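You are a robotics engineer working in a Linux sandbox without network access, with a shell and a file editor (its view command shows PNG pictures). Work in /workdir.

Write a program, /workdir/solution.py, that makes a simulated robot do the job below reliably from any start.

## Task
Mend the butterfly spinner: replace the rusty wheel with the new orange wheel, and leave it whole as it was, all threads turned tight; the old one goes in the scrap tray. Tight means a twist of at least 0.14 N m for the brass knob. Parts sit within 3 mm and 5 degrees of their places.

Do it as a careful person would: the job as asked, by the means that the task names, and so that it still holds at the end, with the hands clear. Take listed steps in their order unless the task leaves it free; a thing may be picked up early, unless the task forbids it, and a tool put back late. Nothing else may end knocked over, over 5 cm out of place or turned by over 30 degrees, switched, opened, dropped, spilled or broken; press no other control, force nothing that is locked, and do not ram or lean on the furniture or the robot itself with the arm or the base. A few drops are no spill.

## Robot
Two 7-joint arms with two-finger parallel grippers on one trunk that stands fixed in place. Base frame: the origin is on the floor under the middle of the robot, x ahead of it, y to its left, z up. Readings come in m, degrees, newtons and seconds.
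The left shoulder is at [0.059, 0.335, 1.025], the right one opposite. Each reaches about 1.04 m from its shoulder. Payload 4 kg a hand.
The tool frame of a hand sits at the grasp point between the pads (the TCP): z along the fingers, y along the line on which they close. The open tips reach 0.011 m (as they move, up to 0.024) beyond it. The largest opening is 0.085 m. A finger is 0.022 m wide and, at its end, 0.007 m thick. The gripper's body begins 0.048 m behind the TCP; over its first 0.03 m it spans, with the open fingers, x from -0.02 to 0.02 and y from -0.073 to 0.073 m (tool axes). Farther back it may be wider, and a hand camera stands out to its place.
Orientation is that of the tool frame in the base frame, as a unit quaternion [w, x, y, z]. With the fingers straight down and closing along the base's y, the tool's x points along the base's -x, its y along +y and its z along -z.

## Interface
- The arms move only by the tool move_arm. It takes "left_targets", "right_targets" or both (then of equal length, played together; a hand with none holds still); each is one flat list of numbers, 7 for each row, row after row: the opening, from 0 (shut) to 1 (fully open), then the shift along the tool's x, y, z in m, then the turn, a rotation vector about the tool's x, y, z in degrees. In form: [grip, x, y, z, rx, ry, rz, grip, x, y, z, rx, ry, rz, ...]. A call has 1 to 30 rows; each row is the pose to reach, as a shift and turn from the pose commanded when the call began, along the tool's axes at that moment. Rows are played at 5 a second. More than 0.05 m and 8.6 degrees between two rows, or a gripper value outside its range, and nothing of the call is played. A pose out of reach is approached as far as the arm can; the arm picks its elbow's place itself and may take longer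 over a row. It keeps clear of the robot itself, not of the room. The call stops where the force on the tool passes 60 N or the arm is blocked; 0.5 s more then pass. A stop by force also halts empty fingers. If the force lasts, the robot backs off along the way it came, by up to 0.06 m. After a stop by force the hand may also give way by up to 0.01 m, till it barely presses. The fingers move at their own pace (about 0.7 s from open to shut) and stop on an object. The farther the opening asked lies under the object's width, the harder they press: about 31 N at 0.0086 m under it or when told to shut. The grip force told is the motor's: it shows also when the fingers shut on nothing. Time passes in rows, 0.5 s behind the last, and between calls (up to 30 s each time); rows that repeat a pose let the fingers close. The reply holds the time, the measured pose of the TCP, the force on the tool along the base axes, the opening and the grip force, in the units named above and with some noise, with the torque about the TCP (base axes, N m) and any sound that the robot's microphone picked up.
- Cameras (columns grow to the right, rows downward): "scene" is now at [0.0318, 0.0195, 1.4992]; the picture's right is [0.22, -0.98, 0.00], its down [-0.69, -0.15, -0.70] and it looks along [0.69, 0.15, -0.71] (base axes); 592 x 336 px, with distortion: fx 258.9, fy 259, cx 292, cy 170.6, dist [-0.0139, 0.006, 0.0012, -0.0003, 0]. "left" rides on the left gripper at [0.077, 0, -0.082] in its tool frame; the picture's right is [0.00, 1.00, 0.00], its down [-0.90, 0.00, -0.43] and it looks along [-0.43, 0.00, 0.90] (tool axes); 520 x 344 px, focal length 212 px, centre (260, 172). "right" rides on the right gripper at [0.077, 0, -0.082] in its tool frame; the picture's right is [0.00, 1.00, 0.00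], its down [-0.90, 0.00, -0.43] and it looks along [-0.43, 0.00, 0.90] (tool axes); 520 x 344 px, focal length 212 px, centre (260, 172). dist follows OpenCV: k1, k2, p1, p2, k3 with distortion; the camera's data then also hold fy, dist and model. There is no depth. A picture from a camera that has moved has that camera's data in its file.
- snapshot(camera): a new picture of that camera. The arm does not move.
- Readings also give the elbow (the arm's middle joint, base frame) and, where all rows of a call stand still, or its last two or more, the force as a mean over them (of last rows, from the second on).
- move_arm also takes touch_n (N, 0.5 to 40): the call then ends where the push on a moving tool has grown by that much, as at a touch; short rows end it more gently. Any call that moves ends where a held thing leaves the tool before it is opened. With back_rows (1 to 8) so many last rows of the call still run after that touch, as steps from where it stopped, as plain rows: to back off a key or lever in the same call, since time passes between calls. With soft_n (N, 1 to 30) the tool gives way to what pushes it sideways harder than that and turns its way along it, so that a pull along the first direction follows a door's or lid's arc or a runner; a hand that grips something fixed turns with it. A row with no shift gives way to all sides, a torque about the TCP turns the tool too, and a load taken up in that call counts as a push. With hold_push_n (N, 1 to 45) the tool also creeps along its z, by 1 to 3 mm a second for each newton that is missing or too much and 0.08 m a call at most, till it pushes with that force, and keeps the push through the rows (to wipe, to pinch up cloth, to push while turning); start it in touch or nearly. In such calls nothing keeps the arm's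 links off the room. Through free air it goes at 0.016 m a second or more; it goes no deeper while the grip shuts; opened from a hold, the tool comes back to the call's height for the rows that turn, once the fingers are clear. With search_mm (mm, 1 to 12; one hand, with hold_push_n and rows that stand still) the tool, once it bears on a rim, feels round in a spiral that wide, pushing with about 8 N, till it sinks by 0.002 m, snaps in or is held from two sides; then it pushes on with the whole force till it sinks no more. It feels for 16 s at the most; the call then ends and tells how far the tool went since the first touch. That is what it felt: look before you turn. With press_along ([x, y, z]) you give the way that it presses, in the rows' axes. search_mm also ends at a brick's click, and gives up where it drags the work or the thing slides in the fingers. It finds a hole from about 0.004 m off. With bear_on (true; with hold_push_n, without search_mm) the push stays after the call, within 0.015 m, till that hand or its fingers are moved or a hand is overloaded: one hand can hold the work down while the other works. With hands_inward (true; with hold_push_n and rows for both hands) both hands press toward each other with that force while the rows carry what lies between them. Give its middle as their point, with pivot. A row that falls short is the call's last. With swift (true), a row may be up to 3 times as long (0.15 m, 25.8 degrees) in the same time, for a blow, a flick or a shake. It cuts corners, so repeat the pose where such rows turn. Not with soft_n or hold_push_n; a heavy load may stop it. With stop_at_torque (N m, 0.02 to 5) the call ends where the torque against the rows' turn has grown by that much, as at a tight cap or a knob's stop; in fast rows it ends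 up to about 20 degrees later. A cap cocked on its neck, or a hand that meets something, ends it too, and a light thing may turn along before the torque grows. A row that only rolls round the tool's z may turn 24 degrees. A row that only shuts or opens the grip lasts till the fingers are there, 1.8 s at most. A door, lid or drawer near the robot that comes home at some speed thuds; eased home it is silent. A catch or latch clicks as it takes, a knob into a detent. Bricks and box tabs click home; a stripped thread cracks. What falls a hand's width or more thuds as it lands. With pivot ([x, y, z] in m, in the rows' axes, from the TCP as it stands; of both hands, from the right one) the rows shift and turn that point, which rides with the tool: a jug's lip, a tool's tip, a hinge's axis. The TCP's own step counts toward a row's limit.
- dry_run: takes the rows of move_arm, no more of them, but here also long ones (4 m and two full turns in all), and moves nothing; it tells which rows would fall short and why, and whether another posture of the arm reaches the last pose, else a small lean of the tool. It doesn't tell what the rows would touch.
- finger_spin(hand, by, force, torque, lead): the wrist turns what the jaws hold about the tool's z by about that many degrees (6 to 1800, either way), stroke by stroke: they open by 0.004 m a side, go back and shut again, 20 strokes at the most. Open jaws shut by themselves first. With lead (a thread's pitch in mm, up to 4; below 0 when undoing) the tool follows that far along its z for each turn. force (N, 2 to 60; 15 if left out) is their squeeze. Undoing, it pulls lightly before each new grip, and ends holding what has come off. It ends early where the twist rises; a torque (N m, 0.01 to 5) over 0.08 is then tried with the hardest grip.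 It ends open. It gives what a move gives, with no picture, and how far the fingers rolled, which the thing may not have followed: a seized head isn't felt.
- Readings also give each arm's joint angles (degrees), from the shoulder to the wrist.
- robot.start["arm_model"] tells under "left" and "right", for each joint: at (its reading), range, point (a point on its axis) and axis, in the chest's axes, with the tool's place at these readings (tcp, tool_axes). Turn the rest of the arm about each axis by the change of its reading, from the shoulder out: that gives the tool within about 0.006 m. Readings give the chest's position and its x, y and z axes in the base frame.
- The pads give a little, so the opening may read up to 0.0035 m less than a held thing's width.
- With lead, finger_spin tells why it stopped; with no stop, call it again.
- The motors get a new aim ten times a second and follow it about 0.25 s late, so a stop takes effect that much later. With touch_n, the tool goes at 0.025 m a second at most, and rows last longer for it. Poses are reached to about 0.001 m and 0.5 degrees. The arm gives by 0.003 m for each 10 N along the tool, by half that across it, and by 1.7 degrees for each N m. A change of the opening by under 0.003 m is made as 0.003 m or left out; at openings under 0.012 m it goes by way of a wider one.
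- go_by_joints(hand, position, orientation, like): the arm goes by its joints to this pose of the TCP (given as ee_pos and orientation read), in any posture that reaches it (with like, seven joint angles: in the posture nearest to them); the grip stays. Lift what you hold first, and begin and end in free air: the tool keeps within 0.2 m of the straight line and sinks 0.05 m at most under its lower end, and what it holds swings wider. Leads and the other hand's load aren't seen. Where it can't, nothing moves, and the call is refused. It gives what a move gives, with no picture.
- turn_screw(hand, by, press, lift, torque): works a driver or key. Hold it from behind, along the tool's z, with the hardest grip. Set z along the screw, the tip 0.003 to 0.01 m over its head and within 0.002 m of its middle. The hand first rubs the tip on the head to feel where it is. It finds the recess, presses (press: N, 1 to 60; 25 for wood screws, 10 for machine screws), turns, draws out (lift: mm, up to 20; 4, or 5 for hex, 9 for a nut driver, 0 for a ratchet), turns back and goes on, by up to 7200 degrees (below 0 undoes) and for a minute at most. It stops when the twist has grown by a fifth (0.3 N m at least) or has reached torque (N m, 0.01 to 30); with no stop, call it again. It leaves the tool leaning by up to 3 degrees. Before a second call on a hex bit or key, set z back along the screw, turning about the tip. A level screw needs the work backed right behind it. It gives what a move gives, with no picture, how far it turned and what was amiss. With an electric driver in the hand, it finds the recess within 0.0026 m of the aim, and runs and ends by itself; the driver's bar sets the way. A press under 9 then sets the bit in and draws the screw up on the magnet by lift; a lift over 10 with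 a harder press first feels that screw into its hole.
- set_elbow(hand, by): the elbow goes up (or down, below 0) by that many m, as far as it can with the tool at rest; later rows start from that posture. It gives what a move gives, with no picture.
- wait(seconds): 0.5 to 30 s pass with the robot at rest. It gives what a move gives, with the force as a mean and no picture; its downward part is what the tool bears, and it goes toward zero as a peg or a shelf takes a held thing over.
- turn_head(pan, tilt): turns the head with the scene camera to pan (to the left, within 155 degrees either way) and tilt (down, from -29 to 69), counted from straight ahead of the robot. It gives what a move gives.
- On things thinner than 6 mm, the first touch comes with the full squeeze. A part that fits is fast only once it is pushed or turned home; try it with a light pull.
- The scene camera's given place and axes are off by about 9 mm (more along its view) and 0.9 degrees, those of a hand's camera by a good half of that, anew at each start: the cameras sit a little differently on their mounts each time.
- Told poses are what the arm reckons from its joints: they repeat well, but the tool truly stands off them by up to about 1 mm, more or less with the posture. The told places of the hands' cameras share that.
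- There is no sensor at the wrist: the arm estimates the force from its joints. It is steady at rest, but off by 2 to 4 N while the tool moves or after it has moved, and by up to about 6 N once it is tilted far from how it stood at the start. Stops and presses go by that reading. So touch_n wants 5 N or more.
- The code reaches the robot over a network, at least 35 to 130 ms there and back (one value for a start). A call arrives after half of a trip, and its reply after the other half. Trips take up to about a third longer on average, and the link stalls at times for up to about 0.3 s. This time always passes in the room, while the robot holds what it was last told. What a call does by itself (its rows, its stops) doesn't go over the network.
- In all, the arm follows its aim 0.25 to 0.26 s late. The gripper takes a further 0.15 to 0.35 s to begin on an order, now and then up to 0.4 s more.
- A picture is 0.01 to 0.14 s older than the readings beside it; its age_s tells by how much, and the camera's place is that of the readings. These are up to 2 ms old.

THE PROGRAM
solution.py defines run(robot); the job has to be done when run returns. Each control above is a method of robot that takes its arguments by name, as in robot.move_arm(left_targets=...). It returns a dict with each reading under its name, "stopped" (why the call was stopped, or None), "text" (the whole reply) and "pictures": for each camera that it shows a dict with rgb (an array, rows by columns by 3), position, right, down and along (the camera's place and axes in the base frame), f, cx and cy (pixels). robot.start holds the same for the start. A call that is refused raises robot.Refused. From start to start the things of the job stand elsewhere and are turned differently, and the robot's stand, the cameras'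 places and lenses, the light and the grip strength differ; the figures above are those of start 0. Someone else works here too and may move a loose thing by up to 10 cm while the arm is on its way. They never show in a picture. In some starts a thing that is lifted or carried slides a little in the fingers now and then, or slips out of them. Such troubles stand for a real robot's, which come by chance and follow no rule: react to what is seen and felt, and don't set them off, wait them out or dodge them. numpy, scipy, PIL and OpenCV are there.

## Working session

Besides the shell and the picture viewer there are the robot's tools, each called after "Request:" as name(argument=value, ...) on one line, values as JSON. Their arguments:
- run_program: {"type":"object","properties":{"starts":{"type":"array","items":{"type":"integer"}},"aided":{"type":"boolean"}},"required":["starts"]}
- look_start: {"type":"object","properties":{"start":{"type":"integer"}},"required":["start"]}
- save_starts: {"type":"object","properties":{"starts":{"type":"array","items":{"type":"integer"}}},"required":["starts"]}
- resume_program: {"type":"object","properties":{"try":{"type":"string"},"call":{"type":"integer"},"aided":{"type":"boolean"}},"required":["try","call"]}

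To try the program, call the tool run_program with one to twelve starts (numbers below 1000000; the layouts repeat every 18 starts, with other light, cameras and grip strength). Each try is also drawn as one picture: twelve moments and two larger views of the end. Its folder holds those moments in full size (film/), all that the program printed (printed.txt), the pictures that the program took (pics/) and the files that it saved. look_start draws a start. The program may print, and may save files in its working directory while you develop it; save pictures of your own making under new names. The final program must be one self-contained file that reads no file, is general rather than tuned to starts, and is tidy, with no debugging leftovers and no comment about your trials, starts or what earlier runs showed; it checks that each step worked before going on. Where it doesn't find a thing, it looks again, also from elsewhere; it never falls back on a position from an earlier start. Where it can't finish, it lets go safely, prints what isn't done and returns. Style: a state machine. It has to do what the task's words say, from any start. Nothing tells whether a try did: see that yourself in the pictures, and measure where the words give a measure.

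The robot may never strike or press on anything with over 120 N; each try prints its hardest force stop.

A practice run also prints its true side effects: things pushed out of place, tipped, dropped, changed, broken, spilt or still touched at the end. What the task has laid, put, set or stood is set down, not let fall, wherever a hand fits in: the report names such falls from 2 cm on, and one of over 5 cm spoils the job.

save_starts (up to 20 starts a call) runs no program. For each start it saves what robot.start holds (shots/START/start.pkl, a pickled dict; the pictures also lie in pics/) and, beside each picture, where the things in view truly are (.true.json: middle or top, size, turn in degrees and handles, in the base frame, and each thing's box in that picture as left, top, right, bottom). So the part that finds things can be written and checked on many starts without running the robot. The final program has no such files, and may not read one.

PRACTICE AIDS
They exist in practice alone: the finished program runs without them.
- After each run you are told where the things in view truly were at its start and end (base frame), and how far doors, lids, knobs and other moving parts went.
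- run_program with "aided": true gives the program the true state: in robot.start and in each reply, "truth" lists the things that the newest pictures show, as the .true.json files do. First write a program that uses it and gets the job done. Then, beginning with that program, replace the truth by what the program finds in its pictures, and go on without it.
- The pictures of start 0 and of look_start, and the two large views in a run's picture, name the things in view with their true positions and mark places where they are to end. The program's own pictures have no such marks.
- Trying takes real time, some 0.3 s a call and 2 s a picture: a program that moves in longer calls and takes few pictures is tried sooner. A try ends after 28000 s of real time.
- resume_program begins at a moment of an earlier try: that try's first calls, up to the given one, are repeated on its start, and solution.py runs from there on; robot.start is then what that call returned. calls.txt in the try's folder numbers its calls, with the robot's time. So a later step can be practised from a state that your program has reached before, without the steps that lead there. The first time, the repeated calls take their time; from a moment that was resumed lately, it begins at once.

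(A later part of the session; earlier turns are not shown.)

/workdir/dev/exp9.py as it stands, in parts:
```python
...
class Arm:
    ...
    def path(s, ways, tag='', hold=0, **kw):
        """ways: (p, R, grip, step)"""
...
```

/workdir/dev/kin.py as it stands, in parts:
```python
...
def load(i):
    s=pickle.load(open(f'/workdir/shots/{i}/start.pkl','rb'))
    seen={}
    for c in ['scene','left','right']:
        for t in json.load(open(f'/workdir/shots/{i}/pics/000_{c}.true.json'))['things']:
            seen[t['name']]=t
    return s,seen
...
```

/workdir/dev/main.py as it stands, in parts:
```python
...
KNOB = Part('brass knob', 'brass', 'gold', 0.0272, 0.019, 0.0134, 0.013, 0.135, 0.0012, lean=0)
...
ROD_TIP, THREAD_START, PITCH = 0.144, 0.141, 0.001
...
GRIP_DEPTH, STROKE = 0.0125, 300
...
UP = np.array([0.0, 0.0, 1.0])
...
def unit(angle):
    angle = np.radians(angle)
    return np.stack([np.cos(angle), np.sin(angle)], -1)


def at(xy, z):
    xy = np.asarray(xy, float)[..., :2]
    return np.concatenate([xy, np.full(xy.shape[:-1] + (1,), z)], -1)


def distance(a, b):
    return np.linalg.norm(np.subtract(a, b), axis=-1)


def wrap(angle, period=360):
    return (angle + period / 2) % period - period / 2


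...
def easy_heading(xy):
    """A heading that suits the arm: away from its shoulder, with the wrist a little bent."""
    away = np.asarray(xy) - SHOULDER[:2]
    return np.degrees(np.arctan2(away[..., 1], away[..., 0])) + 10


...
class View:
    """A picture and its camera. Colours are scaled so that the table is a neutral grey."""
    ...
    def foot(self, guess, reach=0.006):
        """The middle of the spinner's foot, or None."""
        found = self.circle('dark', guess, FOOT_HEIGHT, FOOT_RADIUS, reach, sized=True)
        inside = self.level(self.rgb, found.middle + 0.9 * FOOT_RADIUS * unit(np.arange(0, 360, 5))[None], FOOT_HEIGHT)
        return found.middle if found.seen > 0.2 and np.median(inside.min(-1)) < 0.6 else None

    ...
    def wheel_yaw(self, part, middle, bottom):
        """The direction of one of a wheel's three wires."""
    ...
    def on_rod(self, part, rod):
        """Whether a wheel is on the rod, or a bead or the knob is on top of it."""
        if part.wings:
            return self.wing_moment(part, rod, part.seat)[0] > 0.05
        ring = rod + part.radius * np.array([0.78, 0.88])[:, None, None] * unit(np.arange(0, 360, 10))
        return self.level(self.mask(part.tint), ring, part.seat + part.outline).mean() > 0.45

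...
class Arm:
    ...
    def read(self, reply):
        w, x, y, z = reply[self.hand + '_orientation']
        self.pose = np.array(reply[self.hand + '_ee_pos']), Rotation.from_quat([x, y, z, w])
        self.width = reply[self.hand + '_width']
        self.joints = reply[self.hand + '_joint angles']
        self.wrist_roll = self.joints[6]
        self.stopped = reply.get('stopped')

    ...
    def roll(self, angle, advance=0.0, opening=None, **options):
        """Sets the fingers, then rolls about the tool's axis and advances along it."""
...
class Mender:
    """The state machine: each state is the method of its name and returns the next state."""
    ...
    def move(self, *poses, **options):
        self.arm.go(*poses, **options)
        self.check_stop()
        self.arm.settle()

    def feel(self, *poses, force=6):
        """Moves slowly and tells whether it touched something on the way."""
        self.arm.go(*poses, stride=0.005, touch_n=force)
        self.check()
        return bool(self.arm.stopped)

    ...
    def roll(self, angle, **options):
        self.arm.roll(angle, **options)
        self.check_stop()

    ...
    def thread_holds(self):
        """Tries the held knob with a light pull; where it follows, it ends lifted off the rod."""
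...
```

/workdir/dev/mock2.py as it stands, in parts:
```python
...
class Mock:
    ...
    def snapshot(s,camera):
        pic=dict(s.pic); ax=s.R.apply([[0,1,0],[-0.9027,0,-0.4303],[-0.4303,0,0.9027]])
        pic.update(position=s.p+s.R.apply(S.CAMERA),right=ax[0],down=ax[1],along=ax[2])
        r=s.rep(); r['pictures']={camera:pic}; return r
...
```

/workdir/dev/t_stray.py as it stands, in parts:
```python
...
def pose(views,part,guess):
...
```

Request:
run_program(starts=[408,409,410,411,412,413,7002,7021,7040,7059,7078,7097])

```text
start 408: the program ran to its end; ended at 481 s after 213 calls; force stops 0; side effects: none; picture: runs/020_start408/film.png
truly, at the start (base frame, m): cast iron spinner foot middle [0.714, 0.079, 0.812], turned -74.0 degrees; new orange wheel middle [0.606, 0.286, 0.756], turned 94.0 degrees; green bead middle [0.714, 0.079, 0.826], turned -74.0 degrees; blue wheel middle [0.728, 0.074, 0.85], turned -14.0 degrees; brass knob middle [0.714, 0.079, 0.892], turned -74.0 degrees; rusty wheel middle [0.717, 0.062, 0.807], turned -74.0 degrees; spinner scrap top [0.698, -0.23, 0.744], turned -90.0 degrees
truly, at the end (base frame, m): cast iron spinner foot middle [0.714, 0.079, 0.812], turned -74.0 degrees; new orange wheel middle [0.727, 0.087, 0.808], turned 47.0 degrees; green bead middle [0.714, 0.079, 0.826], turned -79.0 degrees; blue wheel middle [0.728, 0.073, 0.85], turned -13.0 degrees; red bead middle [0.714, 0.078, 0.867], turned -83.0 degrees; brass knob middle [0.714, 0.079, 0.892], turned 161.0 degrees; rusty wheel middle [0.699, -0.249, 0.759], turned -101.0 degrees; spinner scrap top [0.698, -0.23, 0.744], turned -90.0 degrees
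The spinner is mended.

start 409: the program ran to its end; ended at 482 s after 226 calls; force stops 0; side effects: none; picture: runs/020_start409/film.png
truly, at the start (base frame, m): cast iron spinner foot middle [0.675, 0.139, 0.812], turned -93.0 degrees; new orange wheel middle [0.752, 0.543, 0.756], turned 124.0 degrees; green bead middle [0.675, 0.139, 0.826], turned -93.0 degrees; blue wheel middle [0.687, 0.129, 0.85], turned -33.0 degrees; brass knob middle [0.675, 0.139, 0.892], turned -93.0 degrees; rusty wheel middle [0.672, 0.122, 0.807], turned -93.0 degrees; spinner scrap top [0.698, -0.13, 0.744], turned -90.0 degrees
truly, at the end (base frame, m): cast iron spinner foot middle [0.675, 0.139, 0.812], turned -93.0 degrees; new orange wheel middle [0.69, 0.142, 0.808], turned 28.0 degrees; green bead middle [0.675, 0.139, 0.826], turned -92.0 degrees; blue wheel middle [0.687, 0.13, 0.85], turned -33.0 degrees; red bead middle [0.675, 0.139, 0.867], turned -90.0 degrees; brass knob middle [0.675, 0.139, 0.892], turned 102.0 degrees; rusty wheel middle [0.695, -0.149, 0.759], turned -111.0 degrees; spinner scrap top [0.698, -0.13, 0.744], turned -90.0 degrees
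FETCH: the orange wheel does not stand where it was seen
The spinner is mended.

start 410: the program ran to its end; ended at 491 s after 213 calls; force stops 0; side effects: none; picture: runs/020_start410/film.png
truly, at the start (base frame, m): cast iron spinner foot middle [0.67, 0.21, 0.812], turned -48.0 degrees; new orange wheel middle [0.734, 0.563, 0.756], turned -56.0 degrees; green bead middle [0.67, 0.21, 0.826], turned -48.0 degrees; blue wheel middle [0.685, 0.212, 0.85], turned 12.0 degrees; red bead middle [0.67, 0.21, 0.867], turned -48.0 degrees; brass knob middle [0.67, 0.21, 0.892], turned -48.0 degrees; rusty wheel middle [0.68, 0.197, 0.807], turned -48.0 degrees; spinner scrap top [0.748, -0.08, 0.744], turned -90.0 degrees
truly, at the end (base frame, m): cast iron spinner foot middle [0.67, 0.21, 0.812], turned -48.0 degrees; new orange wheel middle [0.677, 0.197, 0.808], turned -48.0 degrees; green bead middle [0.67, 0.21, 0.826], turned -41.0 degrees; blue wheel middle [0.685, 0.212, 0.85], turned 13.0 degrees; brass knob middle [0.67, 0.21, 0.892], turned 135.0 degrees; rusty wheel middle [0.759, -0.102, 0.759], turned -67.0 degrees; spinner scrap top [0.748, -0.08, 0.744], turned -90.0 degrees
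The spinner is mended.

start 411: the program ran to its end; ended at 525 s after 240 calls; force stops 0; side effects: none; picture: runs/020_start411/film.png
truly, at the start (base frame, m): cast iron spinner foot middle [0.693, 0.132, 0.812], turned -64.0 degrees; new orange wheel middle [0.766, 0.494, 0.756], turned -159.0 degrees; green bead middle [0.693, 0.132, 0.826], turned -64.0 degrees; blue wheel middle [0.708, 0.13, 0.85], turned -4.0 degrees; red bead middle [0.693, 0.132, 0.867], turned -64.0 degrees; brass knob middle [0.693, 0.132, 0.892], turned -64.0 degrees; rusty wheel middle [0.699, 0.116, 0.807], turned -64.0 degrees; spinner scrap top [0.748, -0.13, 0.744], turned -90.0 degrees
truly, at the end (base frame, m): cast iron spinner foot middle [0.694, 0.132, 0.812], turned -64.0 degrees; new orange wheel middle [0.679, 0.137, 0.808], turned 177.0 degrees; green bead middle [0.694, 0.132, 0.826], turned -65.0 degrees; blue wheel middle [0.709, 0.129, 0.85], turned -6.0 degrees; red bead middle [0.694, 0.132, 0.867], turned -65.0 degrees; brass knob middle [0.694, 0.132, 0.892], turned -13.0 degrees; rusty wheel middle [0.754, -0.15, 0.759], turned -81.0 degrees; spinner scrap top [0.748, -0.13, 0.744], turned -90.0 degrees
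The spinner is mended.

start 412: the program ran to its end; ended at 470 s after 220 calls; force stops 0; side effects: none; picture: runs/020_start412/film.png
truly, at the start (base frame, m): cast iron spinner foot middle [0.686, 0.196, 0.812], turned -78.0 degrees; new orange wheel middle [0.812, 0.396, 0.756], turned 101.0 degrees; green bead middle [0.686, 0.196, 0.826], turned -78.0 degrees; blue wheel middle [0.7, 0.19, 0.85], turned -18.0 degrees; red bead middle [0.686, 0.196, 0.867], turned -78.0 degrees; brass knob middle [0.686, 0.196, 0.892], turned -78.0 degrees; rusty wheel middle [0.688, 0.179, 0.807], turned -78.0 degrees; spinner scrap top [0.748, -0.13, 0.744], turned -90.0 degrees; scrap tray middle [0.748, -0.13, 0.752], turned -90.0 degrees
truly, at the end (base frame, m): cast iron spinner foot middle [0.686, 0.196, 0.812], turned -78.0 degrees; new orange wheel middle [0.699, 0.203, 0.808], turned 43.0 degrees; green bead middle [0.686, 0.196, 0.826], turned -76.0 degrees; blue wheel middle [0.7, 0.19, 0.85], turned -17.0 degrees; red bead middle [0.686, 0.195, 0.867], turned -68.0 degrees; brass knob middle [0.686, 0.196, 0.892], turned 105.0 degrees; rusty wheel middle [0.748, -0.149, 0.759], turned -98.0 degrees; spinner scrap top [0.748, -0.13, 0.744], turned -90.0 degrees
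The spinner is mended.

start 413: the program ran to its end; ended at 472 s after 217 calls; force stops 0; side effects: none; picture: runs/020_start413/film.png
truly, at the start (base frame, m): cast iron spinner foot middle [0.604, 0.033, 0.812], turned -28.0 degrees; new orange wheel middle [0.64, 0.46, 0.756], turned 119.0 degrees; green bead middle [0.604, 0.033, 0.826], turned -28.0 degrees; blue wheel middle [0.617, 0.04, 0.85], turned 32.0 degrees; red bead middle [0.604, 0.033, 0.867], turned -28.0 degrees; brass knob middle [0.604, 0.033, 0.892], turned -28.0 degrees; rusty wheel middle [0.618, 0.023, 0.807], turned -28.0 degrees; spinner scrap top [0.698, -0.23, 0.744], turned -90.0 degrees
truly, at the end (base frame, m): cast iron spinner foot middle [0.604, 0.033, 0.812], turned -28.0 degrees; new orange wheel middle [0.607, 0.047, 0.808], turned 92.0 degrees; green bead middle [0.604, 0.033, 0.826], turned -26.0 degrees; blue wheel middle [0.617, 0.039, 0.85], turned 32.0 degrees; red bead middle [0.604, 0.033, 0.867], turned -27.0 degrees; brass knob middle [0.604, 0.033, 0.892], turned 157.0 degrees; rusty wheel middle [0.714, -0.245, 0.759], turned -39.0 degrees; spinner scrap top [0.698, -0.23, 0.744], turned -90.0 degrees
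The spinner is mended.

start 7002: the program ran to its end; ended at 514 s after 229 calls; force stops 0; side effects: none; picture: runs/020_start7002/film.png
truly, at the start (base frame, m): cast iron spinner foot middle [0.715, 0.194, 0.812], turned -73.0 degrees; new orange wheel middle [0.693, 0.443, 0.756], turned 109.0 degrees; green bead middle [0.715, 0.194, 0.826], turned -73.0 degrees; blue wheel middle [0.729, 0.19, 0.85], turned -13.0 degrees; red bead middle [0.715, 0.194, 0.867], turned -73.0 degrees; brass knob middle [0.715, 0.194, 0.892], turned -73.0 degrees; rusty wheel middle [0.718, 0.178, 0.807], turned -73.0 degrees; spinner scrap top [0.748, -0.08, 0.744], turned -90.0 degrees
truly, at the end (base frame, m): cast iron spinner foot middle [0.715, 0.194, 0.812], turned -73.0 degrees; new orange wheel middle [0.728, 0.202, 0.808], turned 47.0 degrees; green bead middle [0.715, 0.194, 0.826], turned -74.0 degrees; blue wheel middle [0.73, 0.189, 0.85], turned -13.0 degrees; brass knob middle [0.715, 0.194, 0.892], turned 121.0 degrees; rusty wheel middle [0.751, -0.101, 0.759], turned -93.0 degrees; spinner scrap top [0.748, -0.08, 0.744], turned -90.0 degrees
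The spinner is mended.

start 7021: the program ran to its end; ended at 1096 s after 736 calls; force stops 0; side effects: none; picture: runs/020_start7021/film.png
truly, at the start (base frame, m): cast iron spinner foot middle [0.705, 0.117, 0.812], turned -95.0 degrees; new orange wheel middle [0.741, 0.471, 0.756], turned 85.0 degrees; green bead middle [0.705, 0.117, 0.826], turned -95.0 degrees; blue wheel middle [0.717, 0.107, 0.85], turned -35.0 degrees; red bead middle [0.705, 0.117, 0.867], turned -95.0 degrees; brass knob middle [0.705, 0.117, 0.892], turned -95.0 degrees; rusty wheel middle [0.702, 0.1, 0.807], turned -95.0 degrees; spinner scrap top [0.698, -0.18, 0.744], turned -90.0 degrees
truly, at the end (base frame, m): cast iron spinner foot middle [0.706, 0.118, 0.812], turned -95.0 degrees; new orange wheel middle [0.721, 0.121, 0.808], turned 26.0 degrees; green bead middle [0.706, 0.118, 0.826], turned -82.0 degrees; blue wheel middle [0.717, 0.108, 0.85], turned -35.0 degrees; red bead middle [0.706, 0.118, 0.867], turned -83.0 degrees; brass knob middle [0.706, 0.118, 0.892], turned 120.0 degrees; rusty wheel middle [0.697, -0.198, 0.759], turned -116.0 degrees; spinner scrap top [0.698, -0.18, 0.744], turned -90.0 degrees
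The spinner is mended.

start 7040: the program ran to its end; ended at 416 s after 251 calls; force stops 0; side effects: spinner knob is still touched; picture: runs/020_start7040/film.png
truly, at the start (base frame, m): cast iron spinner foot middle [0.655, 0.022, 0.812], turned -113.0 degrees; new orange wheel middle [0.709, 0.28, 0.756], turned 18.0 degrees; green bead middle [0.655, 0.022, 0.826], turned -113.0 degrees; blue wheel middle [0.663, 0.01, 0.85], turned -53.0 degrees; brass knob middle [0.655, 0.022, 0.892], turned -113.0 degrees; rusty wheel middle [0.647, 0.008, 0.807], turned -113.0 degrees; spinner scrap top [0.698, -0.28, 0.744], turned -90.0 degrees
truly, at the end (base frame, m): cast iron spinner foot middle [0.655, 0.023, 0.812], turned -113.0 degrees; new orange wheel middle [0.67, 0.021, 0.808], turned 7.0 degrees; green bead middle [0.655, 0.023, 0.826], turned -114.0 degrees; blue wheel middle [0.663, 0.01, 0.85], turned -52.0 degrees; red bead middle [0.655, 0.023, 0.867], turned -115.0 degrees; brass knob middle [0.654, 0.085, 0.914], turned 118.0 degrees; rusty wheel middle [0.688, -0.295, 0.759], turned -130.0 degrees; spinner scrap top [0.698, -0.28, 0.744], turned -90.0 degrees; leaflet middle [1.03, -0.052, 0.873], turned -105.0 degrees; scrap tray middle [0.698, -0.28, 0.752], turned -90.0 degrees
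SCREW: the thread of the knob did not catch
PARK: the arm stopped: out of reach
PARK: the arm stopped: out of reach
PARK: the arm stopped: out of reach
PARK: the arm stopped: out of reach
PARK: the arm stopped: out of reach
PARK: the arm stopped: out of reach
While clearing away: the arm stopped: out of reach
While clearing away: the arm stopped: out of reach
Not done: the brass knob is not on the rod; the knob is not tight.

start 7059: the program ran to its end; ended at 496 s after 222 calls; force stops 0; side effects: none; picture: runs/020_start7059/film.png
truly, at the start (base frame, m): cast iron spinner foot middle [0.671, 0.069, 0.812], turned -113.0 degrees; new orange wheel middle [0.785, 0.304, 0.756], turned -60.0 degrees; green bead middle [0.671, 0.069, 0.826], turned -113.0 degrees; blue wheel middle [0.678, 0.056, 0.85], turned -53.0 degrees; red bead middle [0.671, 0.069, 0.867], turned -113.0 degrees; brass knob middle [0.671, 0.069, 0.892], turned -113.0 degrees; rusty wheel middle [0.662, 0.054, 0.807], turned -113.0 degrees; spinner scrap top [0.748, -0.18, 0.744], turned -90.0 degrees
truly, at the end (base frame, m): cast iron spinner foot middle [0.671, 0.069, 0.812], turned -113.0 degrees; new orange wheel middle [0.661, 0.057, 0.808], turned -113.0 degrees; green bead middle [0.671, 0.069, 0.826], turned -119.0 degrees; blue wheel middle [0.679, 0.057, 0.85], turned -53.0 degrees; red bead middle [0.671, 0.069, 0.867], turned -115.0 degrees; brass knob middle [0.671, 0.069, 0.892], turned -55.0 degrees; rusty wheel middle [0.74, -0.194, 0.759], turned -132.0 degrees; spinner scrap top [0.748, -0.18, 0.744], turned -90.0 degrees
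The spinner is mended.

start 7078: the program ran to its end; ended at 513 s after 208 calls; force stops 0; side effects: none; picture: runs/020_start7078/film.png
truly, at the start (base frame, m): cast iron spinner foot middle [0.665, -0.006, 0.812], turned -111.0 degrees; new orange wheel middle [0.629, 0.188, 0.756], turned 88.0 degrees; green bead middle [0.665, -0.006, 0.826], turned -111.0 degrees; blue wheel middle [0.673, -0.019, 0.85], turned -51.0 degrees; brass knob middle [0.665, -0.006, 0.892], turned -111.0 degrees; rusty wheel middle [0.657, -0.021, 0.807], turned -111.0 degrees; spinner scrap top [0.698, -0.28, 0.744], turned -90.0 degrees
truly, at the end (base frame, m): cast iron spinner foot middle [0.665, -0.006, 0.812], turned -111.0 degrees; new orange wheel middle [0.658, 0.007, 0.808], turned 129.0 degrees; green bead middle [0.665, -0.006, 0.826], turned -111.0 degrees; blue wheel middle [0.673, -0.019, 0.85], turned -53.0 degrees; red bead middle [0.665, -0.007, 0.867], turned -111.0 degrees; brass knob middle [0.665, -0.006, 0.892], turned 114.0 degrees; rusty wheel middle [0.698, -0.297, 0.759], turned -124.0 degrees; spinner scrap top [0.698, -0.28, 0.744], turned -90.0 degrees
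The spinner is mended.

start 7097: the program ran to its end; ended at 525 s after 229 calls; force stops 0; side effects: none; picture: runs/020_start7097/film.png
truly, at the start (base frame, m): cast iron spinner foot middle [0.674, 0.078, 0.812], turned -78.0 degrees; new orange wheel middle [0.719, 0.288, 0.756], turned 108.0 degrees; green bead middle [0.674, 0.078, 0.826], turned -78.0 degrees; blue wheel middle [0.688, 0.072, 0.85], turned -18.0 degrees; brass knob middle [0.674, 0.078, 0.892], turned -78.0 degrees; rusty wheel middle [0.676, 0.061, 0.807], turned -78.0 degrees; spinner scrap top [0.698, -0.23, 0.744], turned -90.0 degrees
truly, at the end (base frame, m): cast iron spinner foot middle [0.674, 0.078, 0.812], turned -79.0 degrees; new orange wheel middle [0.688, 0.086, 0.808], turned 41.0 degrees; green bead middle [0.674, 0.078, 0.826], turned -82.0 degrees; blue wheel middle [0.688, 0.072, 0.85], turned -19.0 degrees; red bead middle [0.674, 0.079, 0.867], turned -83.0 degrees; brass knob middle [0.674, 0.078, 0.892], turned -24.0 degrees; rusty wheel middle [0.701, -0.253, 0.759], turned -103.0 degrees; spinner scrap top [0.698, -0.23, 0.744], turned -90.0 degrees
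The spinner is mended.
```

```bash
cd /workdir && ls runs/020_start7040 runs/020_start7040/pics | head -20; sed -n '185,260p' runs/020_start7040/calls.txt | cut -c1-220
```

```text
runs/020_start7040:
calls.txt
film
film.png
pics
printed.txt
solution.py

runs/020_start7040/pics:
000_left.json
000_left.png
000_right.json
000_right.png
000_scene.json
000_scene.png
005_left.json
005_left.png
007_left.json
007_left.png
009_left.json
185 325.9 s move_arm
186 327.1 s move_arm
187 331.2 s move_arm
188 331.2 s snapshot
189 334.4 s move_arm
190 335.7 s move_arm
191 336.7 s move_arm
192 337.6 s move_arm
193 338.9 s move_arm
194 338.9 s snapshot
195 340.4 s move_arm
196 340.6 s snapshot
197 342.5 s move_arm
198 342.5 s snapshot
199 343.9 s move_arm
200 345.6 s move_arm
201 346.7 s move_arm
202 349.2 s move_arm
203 349.3 s snapshot
204 352.2 s move_arm
205 353.3 s move_arm
206 355.0 s move_arm
207 355.9 s move_arm
208 357.3 s move_arm
209 357.3 s snapshot
210 359.1 s move_arm
211 359.1 s snapshot
212 360.6 s move_arm
213 360.6 s snapshot
214 362.9 s move_arm
215 364.7 s move_arm
216 366.6 s move_arm
217 369.5 s move_arm
218 369.6 s snapshot
219 373.0 s move_arm
220 374.7 s move_arm
221 375.4 s move_arm
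222 376.8 s move_arm
223 377.5 s move_arm
224 379.0 s move_arm
225 379.7 s move_arm
226 381.2 s move_arm
227 381.9 s move_arm
228 383.3 s move_arm
229 384.1 s move_arm
230 385.6 s move_arm
231 386.4 s move_arm
232 387.8 s move_arm
233 393.2 s move_arm
234 394.4 s move_arm
235 396.3 s move_arm
236 399.1 s move_arm
237 400.3 s wait
238 401.4 s move_arm
239 402.6 s wait
240 403.7 s move_arm
241 404.9 s wait
242 406.0 s move_arm
243 407.2 s wait
244 408.3 s move_arm
245 409.5 s wait
246 410.6 s move_arm
247 411.8 s wait
248 412.8 s move_arm
249 414.1 s wait
250 414.8 s move_arm
251 416.1 s wait
```

View /workdir/runs/020_start7040/film.png

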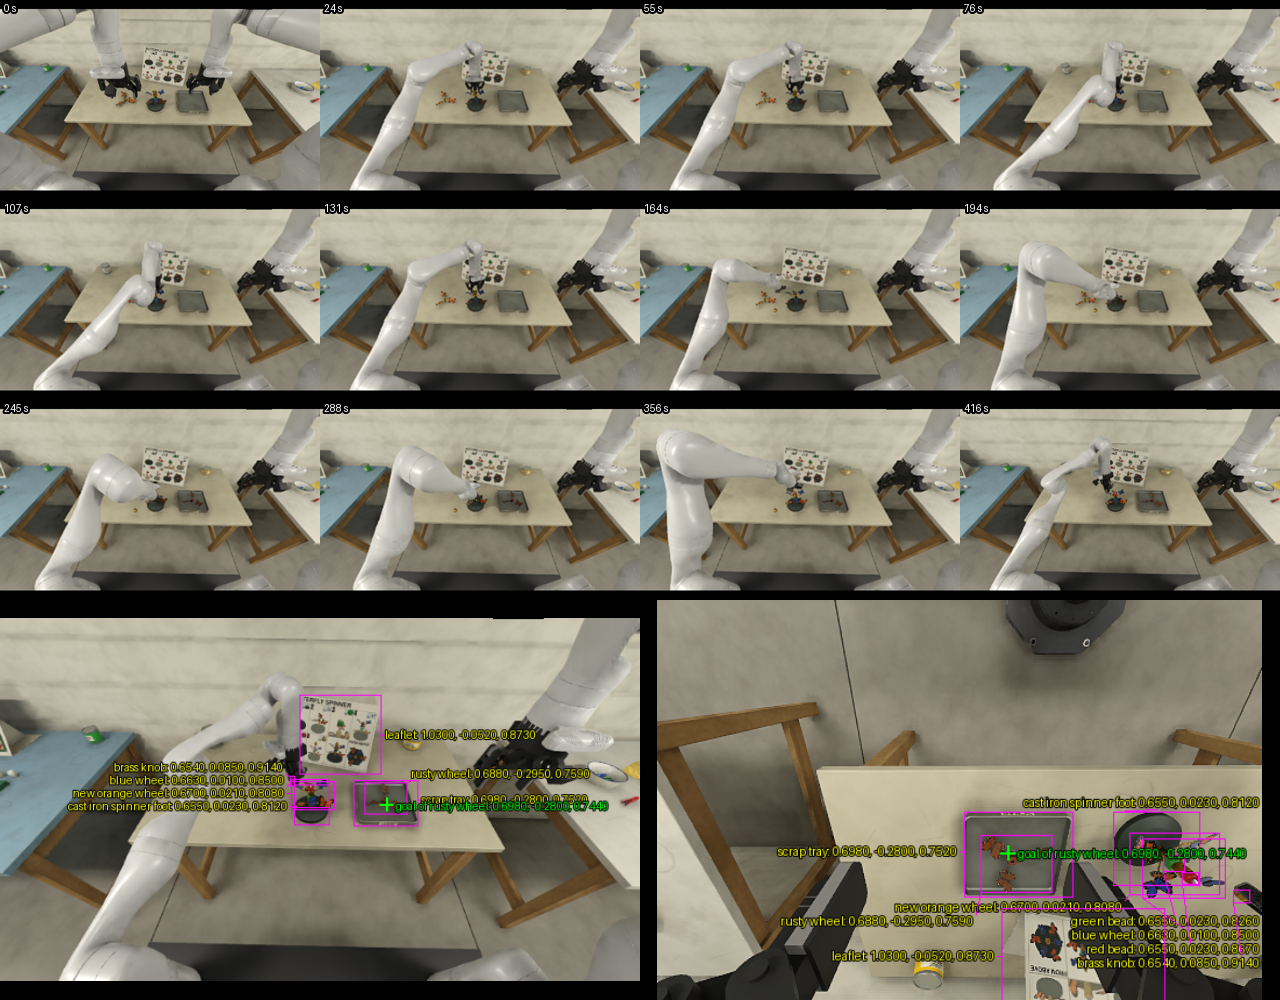

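```bash
cd /workdir && cat dev/main.py dev/tail.py > solution.py && awk '{print $1, $2, $4}' runs/020_start7021/calls.txt | grep -c snapshot; grep -n finger_spin runs/020_start7021/calls.txt
```

```text
83
730:730 1076.3 s finger_spin
731:731 1088.9 s finger_spin
```

Request:
run_program(starts=[7040,7021])

```text
start 7040: the program ran to its end; ended at 487 s after 212 calls; force stops 0; side effects: none; picture: runs/021_start7040/film.png
truly, at the start (base frame, m): cast iron spinner foot middle [0.655, 0.022, 0.812], turned -113.0 degrees; new orange wheel middle [0.709, 0.28, 0.756], turned 18.0 degrees; green bead middle [0.655, 0.022, 0.826], turned -113.0 degrees; blue wheel middle [0.663, 0.01, 0.85], turned -53.0 degrees; brass knob middle [0.655, 0.022, 0.892], turned -113.0 degrees; rusty wheel middle [0.647, 0.008, 0.807], turned -113.0 degrees; spinner scrap top [0.698, -0.28, 0.744], turned -90.0 degrees
truly, at the end (base frame, m): cast iron spinner foot middle [0.655, 0.023, 0.812], turned -113.0 degrees; new orange wheel middle [0.67, 0.021, 0.808], turned 7.0 degrees; green bead middle [0.655, 0.023, 0.826], turned -116.0 degrees; blue wheel middle [0.663, 0.009, 0.85], turned -55.0 degrees; red bead middle [0.655, 0.023, 0.867], turned -114.0 degrees; brass knob middle [0.655, 0.023, 0.892], turned 101.0 degrees; rusty wheel middle [0.689, -0.296, 0.759], turned -129.0 degrees; spinner scrap top [0.698, -0.28, 0.744], turned -90.0 degrees
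The spinner is mended.

start 7021: the program ran to its end; ended at 583 s after 258 calls; force stops 0; side effects: none; picture: runs/021_start7021/film.png
truly, at the start (base frame, m): cast iron spinner foot middle [0.705, 0.117, 0.812], turned -95.0 degrees; new orange wheel middle [0.741, 0.471, 0.756], turned 85.0 degrees; green bead middle [0.705, 0.117, 0.826], turned -95.0 degrees; blue wheel middle [0.717, 0.107, 0.85], turned -35.0 degrees; red bead middle [0.705, 0.117, 0.867], turned -95.0 degrees; brass knob middle [0.705, 0.117, 0.892], turned -95.0 degrees; rusty wheel middle [0.702, 0.1, 0.807], turned -95.0 degrees; spinner scrap top [0.698, -0.18, 0.744], turned -90.0 degrees
truly, at the end (base frame, m): cast iron spinner foot middle [0.706, 0.117, 0.812], turned -95.0 degrees; new orange wheel middle [0.72, 0.12, 0.808], turned 25.0 degrees; green bead middle [0.706, 0.117, 0.826], turned -95.0 degrees; blue wheel middle [0.717, 0.108, 0.85], turned -34.0 degrees; red bead middle [0.706, 0.117, 0.867], turned -82.0 degrees; brass knob middle [0.706, 0.117, 0.892], turned -22.0 degrees; rusty wheel middle [0.697, -0.199, 0.759], turned -110.0 degrees; spinner scrap top [0.698, -0.18, 0.744], turned -90.0 degrees
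SCREW: the brass knob slipped out of the fingers
The spinner is mended.
```

```bash
cd /workdir && cat runs/020_start7021/pics/$(ls runs/020_start7021/pics | grep json | sed -n 8p); cat > dev/t_hist.py <<'EOF'
import sys,json,glob,cv2,numpy as np
sys.path.insert(0,'/workdir/dev'); import main as S
run=sys.argv[1]; rod=np.array(eval(sys.argv[2])); white=None
for f in sorted(glob.glob(f'runs/{run}/pics/*_left.json'))[1:]:
    j=json.load(open(f)); pic={k:(np.array(v) if isinstance(v,list) else v) for k,v in j.items()}; pic['rgb']=cv2.imread(f[:-4]+'png')[:,:,::-1].copy()
    v=S.View(pic,np.zeros(6),0.74,white); white=v.white
    if S.distance(v.position[:2],rod)<0.02 and abs(v.position[2]-1.06)<0.01:
        c=v.foot(rod,0.015)
        if c is None: print(f[-13:-10],'no foot'); continue
        print(f[-13:-10],np.round(c*1000,1),[(p.name[:4],round(float(v.wheel_yaw(p,c,p.seat)),1)) for p in (S.ORANGE,S.BLUE) if v.on_rod(p,c)],[p.name[:3] for p in (S.GREEN,S.RED,S.KNOB) if v.on_rod(p,c)])
    else: print(f[-13:-10],'    .',np.round(v.position,2))
EOF
python3 dev/t_hist.py 020_start7021 '[0.705,0.117]'
```

```text
{"position": [0.5563, 0.2549, 1.0588], "right": [0.0302, -0.9995, 0.0039], "down": [-0.9758, -0.0304, -0.2163], "along": [0.2163, 0.0028, -0.9763], "f": 212.0, "cx": 260.0, "cy": 172.0, "age_s": 0.029}005     . [0.55 0.2  1.19]
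007 [702.9 123.6] [('oran', 25.5), ('blue', -35.5)] ['bra']
009 [698.1 120.5] [('oran', 25.5), ('blue', -35.1)] ['bra']
012 [700. 122.] [('oran', 25.7), ('blue', -35.4)] ['bra']
077     . [0.56 0.25 1.06]
080 [700.1 122.3] [('oran', 25.6), ('blue', -35.4)] ['red']
092     . [0.56 0.35 1.06]
095 [700.2 122.5] [('oran', 25.7), ('blue', -35.4)] ['bra']
107     . [0.74 0.66 1.06]
110 [700.2 122.2] [('oran', 25.5)] ['gre']
122     . [0.66 0.29 1.06]
124 [700.4 122.6] [('oran', 25.5)] []
132     . [ 0.65 -0.16  1.04]
139     . [ 0.66 -0.16  1.06]
141 [700.  122.6] [] []
143     . [0.68 0.45 1.06]
145     . [0.74 0.46 0.91]
151     . [0.71 0.12 1.04]
158 [700.  122.5] [('oran', 26.5)] []
160     . [0.66 0.29 1.06]
162     . [0.71 0.3  0.92]
168     . [0.71 0.12 1.04]
175 [700.1 122.3] [('oran', 26.3)] ['gre']
177     . [0.73 0.66 1.06]
180     . [0.77 0.69 0.91]
185     . [0.71 0.12 1.04]
192 [700.4 122.5] [('oran', 26.3), ('blue', -39.6)] ['bra']
203 [700.2 122.4] [('oran', 25.9), ('blue', -28.8)] ['bra']
215 [700.3 122.6] [('oran', 26.1), ('blue', -27.5)] ['bra']
227 [700.3 122.5] [('oran', 26.3), ('blue', -28.2)] ['bra']
238 [700.4 122.5] [('oran', 26.2), ('blue', -29.2)] ['bra']
250 [700.  122.5] [('oran', 26.2), ('blue', -29.2)] ['bra']
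262 [700.4 122.4] [('oran', 26.3), ('blue', -27.6)] ['bra']
273 [700.2 122.3] [('oran', 26.4), ('blue', -29.5)] ['bra']
285 [700.2 122.5] [('oran', 26.2), ('blue', -30.7)] ['bra']
296 [700.3 122.7] [('oran', 26.2), ('blue', -28.0)] ['bra']
308 [700.3 122.7] [('oran', 26.3), ('blue', -27.9)] ['bra']
320 [700.6 122.6] [('oran', 26.5), ('blue', -28.4)] ['bra']
331 [700.4 122.8] [('oran', 26.3), ('blue', -27.6)] ['bra']
343 [700.2 122.6] [('oran', 26.3), ('blue', -28.2)] ['bra']
354 [700.4 122.8] [('oran', 26.4), ('blue', -31.4)] ['bra']
366 [700.3 122.6] [('oran', 26.5), ('blue', -28.4)] ['bra']
377 [700.3 122.6] [('oran', 26.5), ('blue', -28.9)] ['bra']
389 [700.4 122.7] [('oran', 26.4), ('blue', -27.7)] ['bra']
400 [700.2 122.7] [('oran', 26.4), ('blue', -28.0)] ['bra']
411 [700.3 122.8] [('oran', 26.5), ('blue', -29.9)] ['bra']
423 [700.2 122.7] [('oran', 26.3), ('blue', -28.9)] ['bra']
434 [700.2 122.6] [('oran', 26.6), ('blue', -28.4)] ['bra']
446 [700.2 122.9] [('oran', 26.5), ('blue', -28.4)] ['bra']
457 [700.4 122.7] [('oran', 26.4), ('blue', -27.3)] ['bra']
469 [700.5 122.9] [('oran', 26.6), ('blue', -29.0)] ['bra']
480 [700.4 122.8] [('oran', 26.5), ('blue', -27.5)] ['bra']
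491 [700.6 122.9] [('oran', 26.6), ('blue', -29.0)] ['bra']
503 [700.5 122.6] [('oran', 26.6), ('blue', -28.2)] ['bra']
514 [700.3 122.9] [('oran', 26.5), ('blue', -29.1)] ['bra']
525 [700.3 122.9] [('oran', 26.5), ('blue', -28.5)] ['bra']
537 [700.5 122.9] [('oran', 26.6), ('blue', -28.2)] ['bra']
548 [700.5 122.5] [('oran', 26.5), ('blue', -30.5)] ['bra']
559 [700.5 122.8] [('oran', 26.4), ('blue', -28.1)] ['bra']
571 [700.3 122.8] [('oran', 26.5), ('blue', -29.6)] ['bra']
582 [700.2 123. ] [('oran', 26.7), ('blue', -28.6)] ['bra']
593 [700.3 122.9] [('oran', 26.7), ('blue', -28.7)] ['bra']
605 [700.3 122.6] [('oran', 26.5), ('blue', -28.5)] ['bra']
616 [700.5 123. ] [('oran', 26.7), ('blue', -30.6)] ['bra']
627 [700.1 122.7] [('oran', 26.7), ('blue', -28.1)] ['bra']
639 [700.4 122.8] [('oran', 26.8), ('blue', -29.1)] ['bra']
650 [700.4 122.8] [('oran', 26.7), ('blue', -27.6)] ['bra']
661 [700.4 123. ] [('oran', 26.7), ('blue', -28.7)] ['bra']
673 [700.2 122.9] [('oran', 26.8), ('blue', -26.2)] ['bra']
684 [700.1 123. ] [('oran', 26.8), ('blue', -31.1)] ['bra']
695 [700.3 122.9] [('oran', 26.8), ('blue', -25.9)] ['bra']
706 [700.2 122.9] [('oran', 26.7), ('blue', -30.0)] ['bra']
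718 [700.3 122.7] [('oran', 26.8), ('blue', -28.7)] ['bra']
729 [700.4 122.7] [('oran', 26.8), ('blue', -29.0)] ['bra']
740 [700.5 122.9] [('oran', 27.1), ('blue', -34.8)] ['bra']
742     . [0.56 0.35 1.06]
744     . [0.61 0.36 0.91]
749     . [0.71 0.12 1.03]
756 [700.4 122.9] [('oran', 26.8), ('blue', -34.8)] ['red']
758     . [0.56 0.25 1.06]
760     . [0.61 0.26 0.91]
765     . [0.78 0.09 1.  ]
791 [700.2 123. ] [('oran', 27.0), ('blue', -34.8)] ['bra']
```

```bash
cd /workdir && cat dev/main.py > solution.py && cat >> solution.py <<'EOF'


def run(robot):
    def show(tag, r): print(tag, r['left_ee_pos'], r['left_wrist_force'], r['left_width'], r['left_joint angles'], r.get('stopped'), [l for l in r['text'].split('\n') if not l.startswith(('left_', 'right_', 'chest', 'head', 'time', 'right j'))])
    class P:
        start = robot.start; Refused = robot.Refused
        def __getattr__(s, n):
            def g(**k):
                r = getattr(robot, n)(**k); show(n, r); return r
            return g
    show('start', robot.start)
    M = Mender(P()); M.arm.opening = 0; M.held = KNOB; M.rod = np.array([0.655, 0.023])
    robot.snapshot(camera='left'); robot.snapshot(camera='right')
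    M.arm.roll(STROKE, advance=0.001 + PITCH * STROKE / 360, stop_at_torque=0.4)
    print(M.thread_holds())
    robot.snapshot(camera='left')
EOF
```

```text
(no output)
```

Request:
resume_program(try="020_start7040", call=232)

```text
start 7040: the program ran to its end; ended at 396 s after 6 calls; force stops 0; side effects: spinner knob is still touched; picture: runs/022_start7040/film.png
truly, at the start (base frame, m): cast iron spinner foot middle [0.655, 0.022, 0.812], turned -113.0 degrees; new orange wheel middle [0.709, 0.28, 0.756], turned 18.0 degrees; green bead middle [0.655, 0.022, 0.826], turned -113.0 degrees; blue wheel middle [0.663, 0.01, 0.85], turned -53.0 degrees; brass knob middle [0.655, 0.022, 0.892], turned -113.0 degrees; rusty wheel middle [0.647, 0.008, 0.807], turned -113.0 degrees; spinner scrap top [0.698, -0.28, 0.744], turned -90.0 degrees
truly, at the end (base frame, m): cast iron spinner foot middle [0.655, 0.023, 0.812], turned -113.0 degrees; new orange wheel middle [0.67, 0.021, 0.808], turned 7.0 degrees; green bead middle [0.655, 0.023, 0.826], turned -114.0 degrees; blue wheel middle [0.663, 0.01, 0.85], turned -52.0 degrees; red bead middle [0.655, 0.023, 0.867], turned -115.0 degrees; brass knob middle [0.657, 0.024, 0.917], turned 158.0 degrees; rusty wheel middle [0.688, -0.295, 0.759], turned -130.0 degrees; spinner scrap top [0.698, -0.28, 0.744], turned -90.0 degrees; scrap tray middle [0.698, -0.28, 0.752], turned -90.0 degrees; leaflet middle [1.03, -0.052, 0.873], turned -105.0 degrees
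start [0.6554, 0.021, 0.9096] [-3.9, 1.7, -0.7] 0.0268 [39.4, 61.3, 44.6, 37.6, -37.6, 90.0, -126.7] stopped in row 4 (left hand): the force on the tool changed by as much as was asked; the commanded pose now lies on the row's line, as far along as the tool got ["left joints allow a turn about the tool's z of: [320.0, -50.0]", "stopped in row 4 (left hand): the force on the tool changed by as much as was asked; the commanded pose now lies on the row's line, as far along as the tool got"]
move_arm [0.6558, 0.0202, 0.9103] [-1.5, 0.3, 2.6] 0.0268 [14.6, 66.0, -57.5, 35.7, 50.7, 92.3, 143.4] None ["left joints allow a turn about the tool's z of: [30.0, -330.0]"]
move_arm [0.6558, 0.0211, 0.9146] [-2.5, 0.0, -0.9] 0.0268 [14.8, 65.7, -57.3, 35.2, 50.5, 92.9, 143.5] None ["left joints allow a turn about the tool's z of: [30.0, -330.0]"]
move_arm [0.6554, 0.021, 0.9265] [-1.3, -0.1, -0.1] 0.0268 [15.4, 65.2, -57.2, 33.5, 50.2, 94.4, 144.2] None ["left joints allow a turn about the tool's z of: [30.0, -330.0]"]
False
```

```bash
cd /workdir && ls runs/022_start7040/pics | tail; python3 - <<'EOF'
import cv2,numpy as np,glob
fs=['runs/020_start7040/pics/'+f for f in sorted(f.split('/')[-1] for f in glob.glob('runs/020_start7040/pics/*_left.png'))[-2:]]+sorted(glob.glob('runs/022_start7040/pics/*_left.png'))[-2:]+[sorted(glob.glob('runs/021_start7040/pics/*_left.png'))[-2]]
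print(fs); ims=[]
for f in fs:
    im=cv2.resize(cv2.imread(f)[170:300,195:325],None,fx=3,fy=3,interpolation=cv2.INTER_CUBIC); cv2.putText(im,f[5:8]+' '+f[-12:-9],(5,20),0,0.6,(0,0,255),2); ims.append(im)
ims.append(ims[0]*0)
cv2.imwrite('tmp/a.png',np.vstack([np.hstack(ims[:3]),np.hstack(ims[3:6])]))
EOF
cat > dev/t_bias.py <<'EOF'
import sys,glob,re,numpy as np
sys.path.insert(0,'/workdir/dev'); import main as S
rows=[]
for r in sorted(glob.glob('runs/01[2-9]_*')+glob.glob('runs/02[1-9]_*')):
    try: segs=open(r+'/log.txt').read().split('\n## ')
    except FileNotFoundError: continue
    Y=lambda seg:{n.split()[0]:float(y) for n,y in re.findall(r"wheel_yaw \('(.*?)', (.*?)\)",seg)}
    target=None; seen={}
    for k,seg in enumerate(segs[:-1]):
        if seg.startswith('GAUGE') and Y(seg): y=Y(seg); target=dict(orange=y['rusty'],blue=y['blue'])
        f=re.findall(r"= foot \('', (\[.*?\])",seg)
        if f: rod=np.array(eval(f[-1]))/1000
        if not target or not segs[k+1].startswith('INSPECT') or '!!' in seg: 
            seen.update(Y(seg)); continue
        after=Y(segs[k+1])
        if seg.startswith('THREAD') and 'wheel' in seg.split('\n')[0] and segs[k-1].startswith('FETCH'):
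            n=seg.split()[1]; h=re.findall(r'headings (\[.*?\])',segs[k-1]); 
            if h and n in after:
                pick,rh=eval(h[-1]); y=Y(segs[k-1])[n]
                rows.append(('T',n,S.wrap(y-pick,120),S.wrap(after[n]-(y-pick+rh),120),r[5:]))
        if seg.startswith('ALIGN') and after:
            n='blue' if 'blue' in after else 'orange'
            rows.append(('A',n,S.wrap(target[n]+seen[n]*0-S.easy_heading(rod)-S.wrap(target[n]-seen[n],120)/2,120),S.wrap(after[n]-target[n],120),r[5:]))
        seen.update(Y(seg))
for kind in 'TA':
  for n in ('orange','blue'):
    print(kind,n,' '.join(f'{a:.0f}:{e:+.1f}' for k,m,a,e,r in sorted(rows,key=lambda x:x[2]) if k==kind and m==n))
EOF
python3 dev/t_bias.py
```

```text
270_left.json
270_left.png
271_right.json
271_right.png
276_left.json
276_left.png
['runs/020_start7040/pics/248_left.png', 'runs/020_start7040/pics/253_left.png', 'runs/022_start7040/pics/270_left.png', 'runs/022_start7040/pics/276_left.png', 'runs/021_start7040/pics/219_left.png']
T orange -58:-1.0 -57:+1.9 -54:+4.6 -54:+4.6 -53:+2.4 -53:+2.3 -49:+1.2 -45:-0.3 -29:+1.1 -15:-0.4 -1:-0.5 -0:-1.9 0:-0.4 5:+0.6 6:+2.0 10:+0.5 17:-0.1 20:+1.0 20:+0.5 20:-0.1 23:+0.3 25:+0.3 25:+0.6 32:-4.8 33:+0.3 34:-0.1 34:+0.5 34:-0.1 34:-0.6 46:+0.4 46:+0.8 47:+0.1 58:-6.7
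T blue -58:-0.5 -47:+8.2 -40:+57.7 -37:-2.1 -37:-0.6 -36:-1.5 -33:-2.2 -33:-3.6 -31:-1.8 -28:-2.5 -27:-0.7 -26:+33.9 -24:+1.7 -24:-2.6 -22:+1.2 -21:+1.1 -19:+0.1 -16:-0.1 -15:+1.0 -10:+0.3 -8:+0.3 -5:+2.2 -4:-1.4 -3:-0.6 -3:+0.2 -2:-0.9 -2:-0.4 3:-0.7 15:+2.9 50:-0.3 50:-0.4 51:+0.5 59:+0.4
A orange -49:-1.4 10:-0.5 16:-1.6 33:-4.4 33:-2.9 33:-0.3 45:-0.3 46:-0.1 50:-0.1 50:-1.2 56:+0.2
A blue -43:-0.8 -43:+8.6 -43:-28.3 -41:+2.2 -39:-0.9 -38:-5.7 -37:-0.9 -34:-3.1 -33:+5.0 -29:+0.5 -29:+2.3 -27:+2.5 -26:+3.4 -26:+1.8 -24:-0.2 -12:+5.8 -10:+0.4 -5:+2.3 -5:+1.7 16:+1.1
```

View /workdir/tmp/a.png

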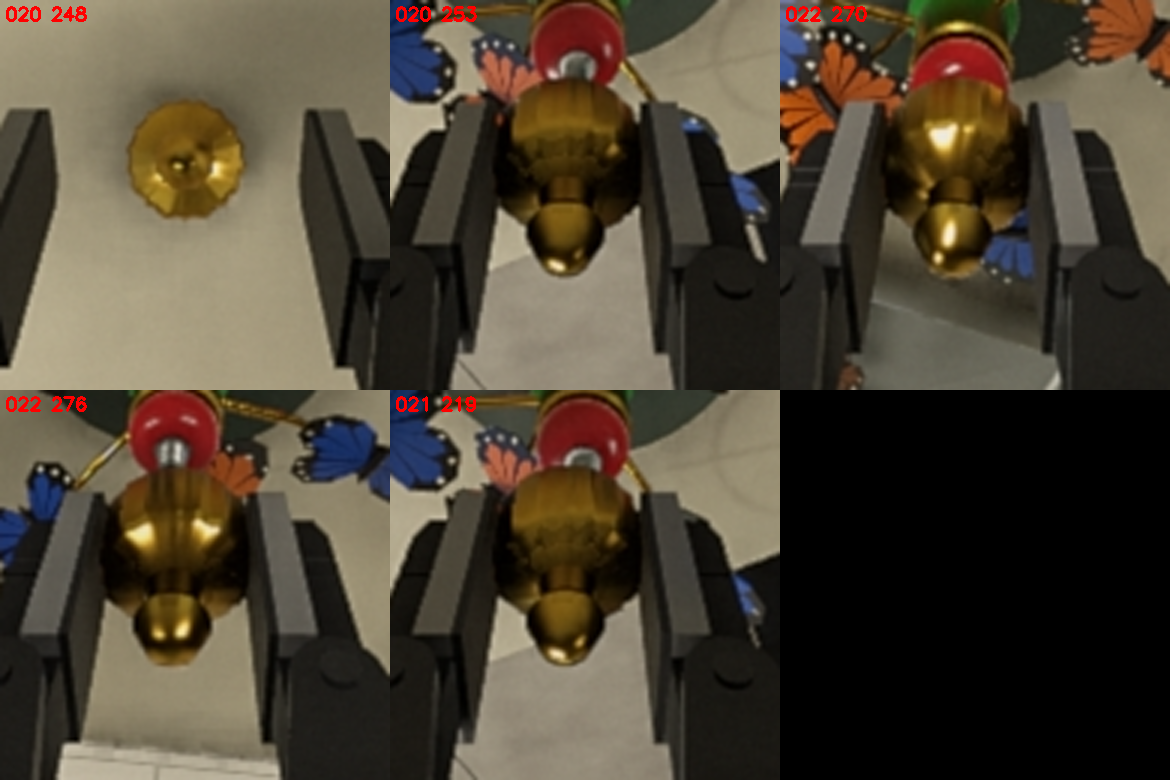

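```bash
cd /workdir && grep -h 'calibrate (' runs/021_start7040/log.txt; awk '/^## SCREW/{f=1} f' runs/021_start7040/log.txt | head -12 | cut -c1-140; grep -h "= foot" runs/021_start7040/log.txt | tail -5; python3 - <<'EOF'
import json,glob,numpy as np
for f in sorted(glob.glob('/workdir/runs/020_start7040/pics/*_left.json'))[-5:]: print(f[-13:],json.load(open(f)))
EOF
cat dev/main.py > solution.py && cat >> solution.py <<'EOF'


def run(robot):
    def show(tag, r): print(tag, r['left_ee_pos'], r['left_wrist_force'], r['left_wrist_torque'], r['left_joint angles'], (r.get('stopped') or '')[:17])
    class P:
        start = robot.start; Refused = robot.Refused
        def __getattr__(s, n):
            def g(**k):
                r = getattr(robot, n)(**k); show(n, r); return r
            return g
    show('start', robot.start)
    M = Mender(P()); M.arm.opening = 0; M.held = KNOB; M.rod = M.arm.pose[0][:2].copy()
    turn = M.arm.aim[1]; print(turn.apply(UP))
    for shift in [(0, 0), *0.0017 * unit(np.arange(0, 360, 60)), (0, 0), *0.0032 * unit(np.arange(0, 360, 30))]:
        M.feel(*((at(M.rod + shift, z), turn) for z in (0.916, 0.903)))
        M.arm.robot = robot; M.move((at(M.arm.aim[0], 0.916), turn)); M.arm.robot = M.robot
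EOF
```

```text
            = calibrate ([3.3, -1.6, 5.4], [0.22, -0.03, -0.15], [654.8, 21.5], 741.3)
## SCREW brass knob
 185  343.5 move_a p [655.3, 22.6, 922.3] F [-1.3, 0.9, 0.9] w 26.8 j [22, 59, -19, 35, 16, 88, -6] e 1.24   
 186        pic 
            = foot ('', [655.5, 20.1])
 187  346.4 move_a p [654.7, 23.0, 921.7] F [-1.6, -0.3, 0.0] w 26.8 j [38, 60, 41, 37, -34, 90, -132] e 1.23   
 188  348.2 move_a p [655.1, 20.8, 908.7] F [0.1, -0.7, 3.1] w 26.8 j [39, 60, 40, 39, -34, 88, -131] e 1.23 {'touch_n': 6} stopped in row 5
 189  348.9 move_a p [655.7, 22.7, 918.3] F [-1.6, 0.2, 2.0] w 26.8 j [38, 60, 41, 36, -34, 91, -132] e 1.23   
 190  350.4 move_a p [655.2, 20.6, 908.5] F [-1.5, -0.1, 2.3] w 26.8 j [38, 61, 40, 37, -34, 90, -132] e 1.23 {'touch_n': 6} stopped in row 
 191  356.0 move_a p [654.5, 19.5, 906.4] F [-3.4, -2.7, 2.7] w 26.8 j [17, 64, -45, 35, 39, 90, 143] e 1.21 {'stop_at_torque': 0.4}  
 192  356.9 move_a p [654.5, 19.5, 906.4] F [-2.8, -3.5, -1.8] w 26.8 j [17, 64, -45, 35, 39, 90, 143] e 1.21   
 193  357.9 move_a p [654.5, 19.5, 906.4] F [-3.3, -3.1, 0.7] w 26.8 j [17, 64, -45, 35, 39, 90, 143] e 1.21   
 194  360.6 move_a p [654.4, 18.5, 906.5] F [-1.3, 0.5, 2.1] w 42.4 j [17, 64, -44, 35, 39, 90, 142] e 1.21   
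            = foot ('', [654.8, 21.8])
            = foot ('', [654.5, 21.1])
            = foot ('', [654.8, 21.7])
            = foot ('', [655.5, 20.1])
            = foot ('', [655.3, 22.1])
237_left.json {'position': [0.6573, 0.0209, 1.0373], 'right': [-0.3021, -0.9533, 0.0016], 'down': [-0.931, 0.2947, -0.2153], 'along': [0.2047, -0.0666, -0.9766], 'f': 212.0, 'cx': 260.0, 'cy': 172.0, 'age_s': 0.019}
244_left.json {'position': [0.6548, 0.0219, 1.0612], 'right': [-0.3072, -0.9516, 0.0019], 'down': [-0.9294, 0.2997, -0.2152], 'along': [0.2042, -0.0678, -0.9766], 'f': 212.0, 'cx': 260.0, 'cy': 172.0, 'age_s': 0.043}
246_left.json {'position': [0.5387, 0.184, 1.0608], 'right': [-0.1191, -0.9929, -0.0031], 'down': [-0.9688, 0.1169, -0.2188], 'along': [0.2177, -0.0231, -0.9758], 'f': 212.0, 'cx': 260.0, 'cy': 172.0, 'age_s': 0.038}
248_left.json {'position': [0.5893, 0.1787, 0.9154], 'right': [-0.1172, -0.9931, 0.0002], 'down': [-0.9688, 0.1143, -0.2197], 'along': [0.2182, -0.026, -0.9755], 'f': 212.0, 'cx': 260.0, 'cy': 172.0, 'age_s': 0.022}
253_left.json {'position': [0.7218, -0.0142, 1.0048], 'right': [-0.4686, -0.8835, -0.0044], 'down': [-0.797, 0.4206, 0.4335], 'along': [-0.381, 0.2066, -0.9011], 'f': 212.0, 'cx': 260.0, 'cy': 172.0, 'age_s': 0.031}
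```

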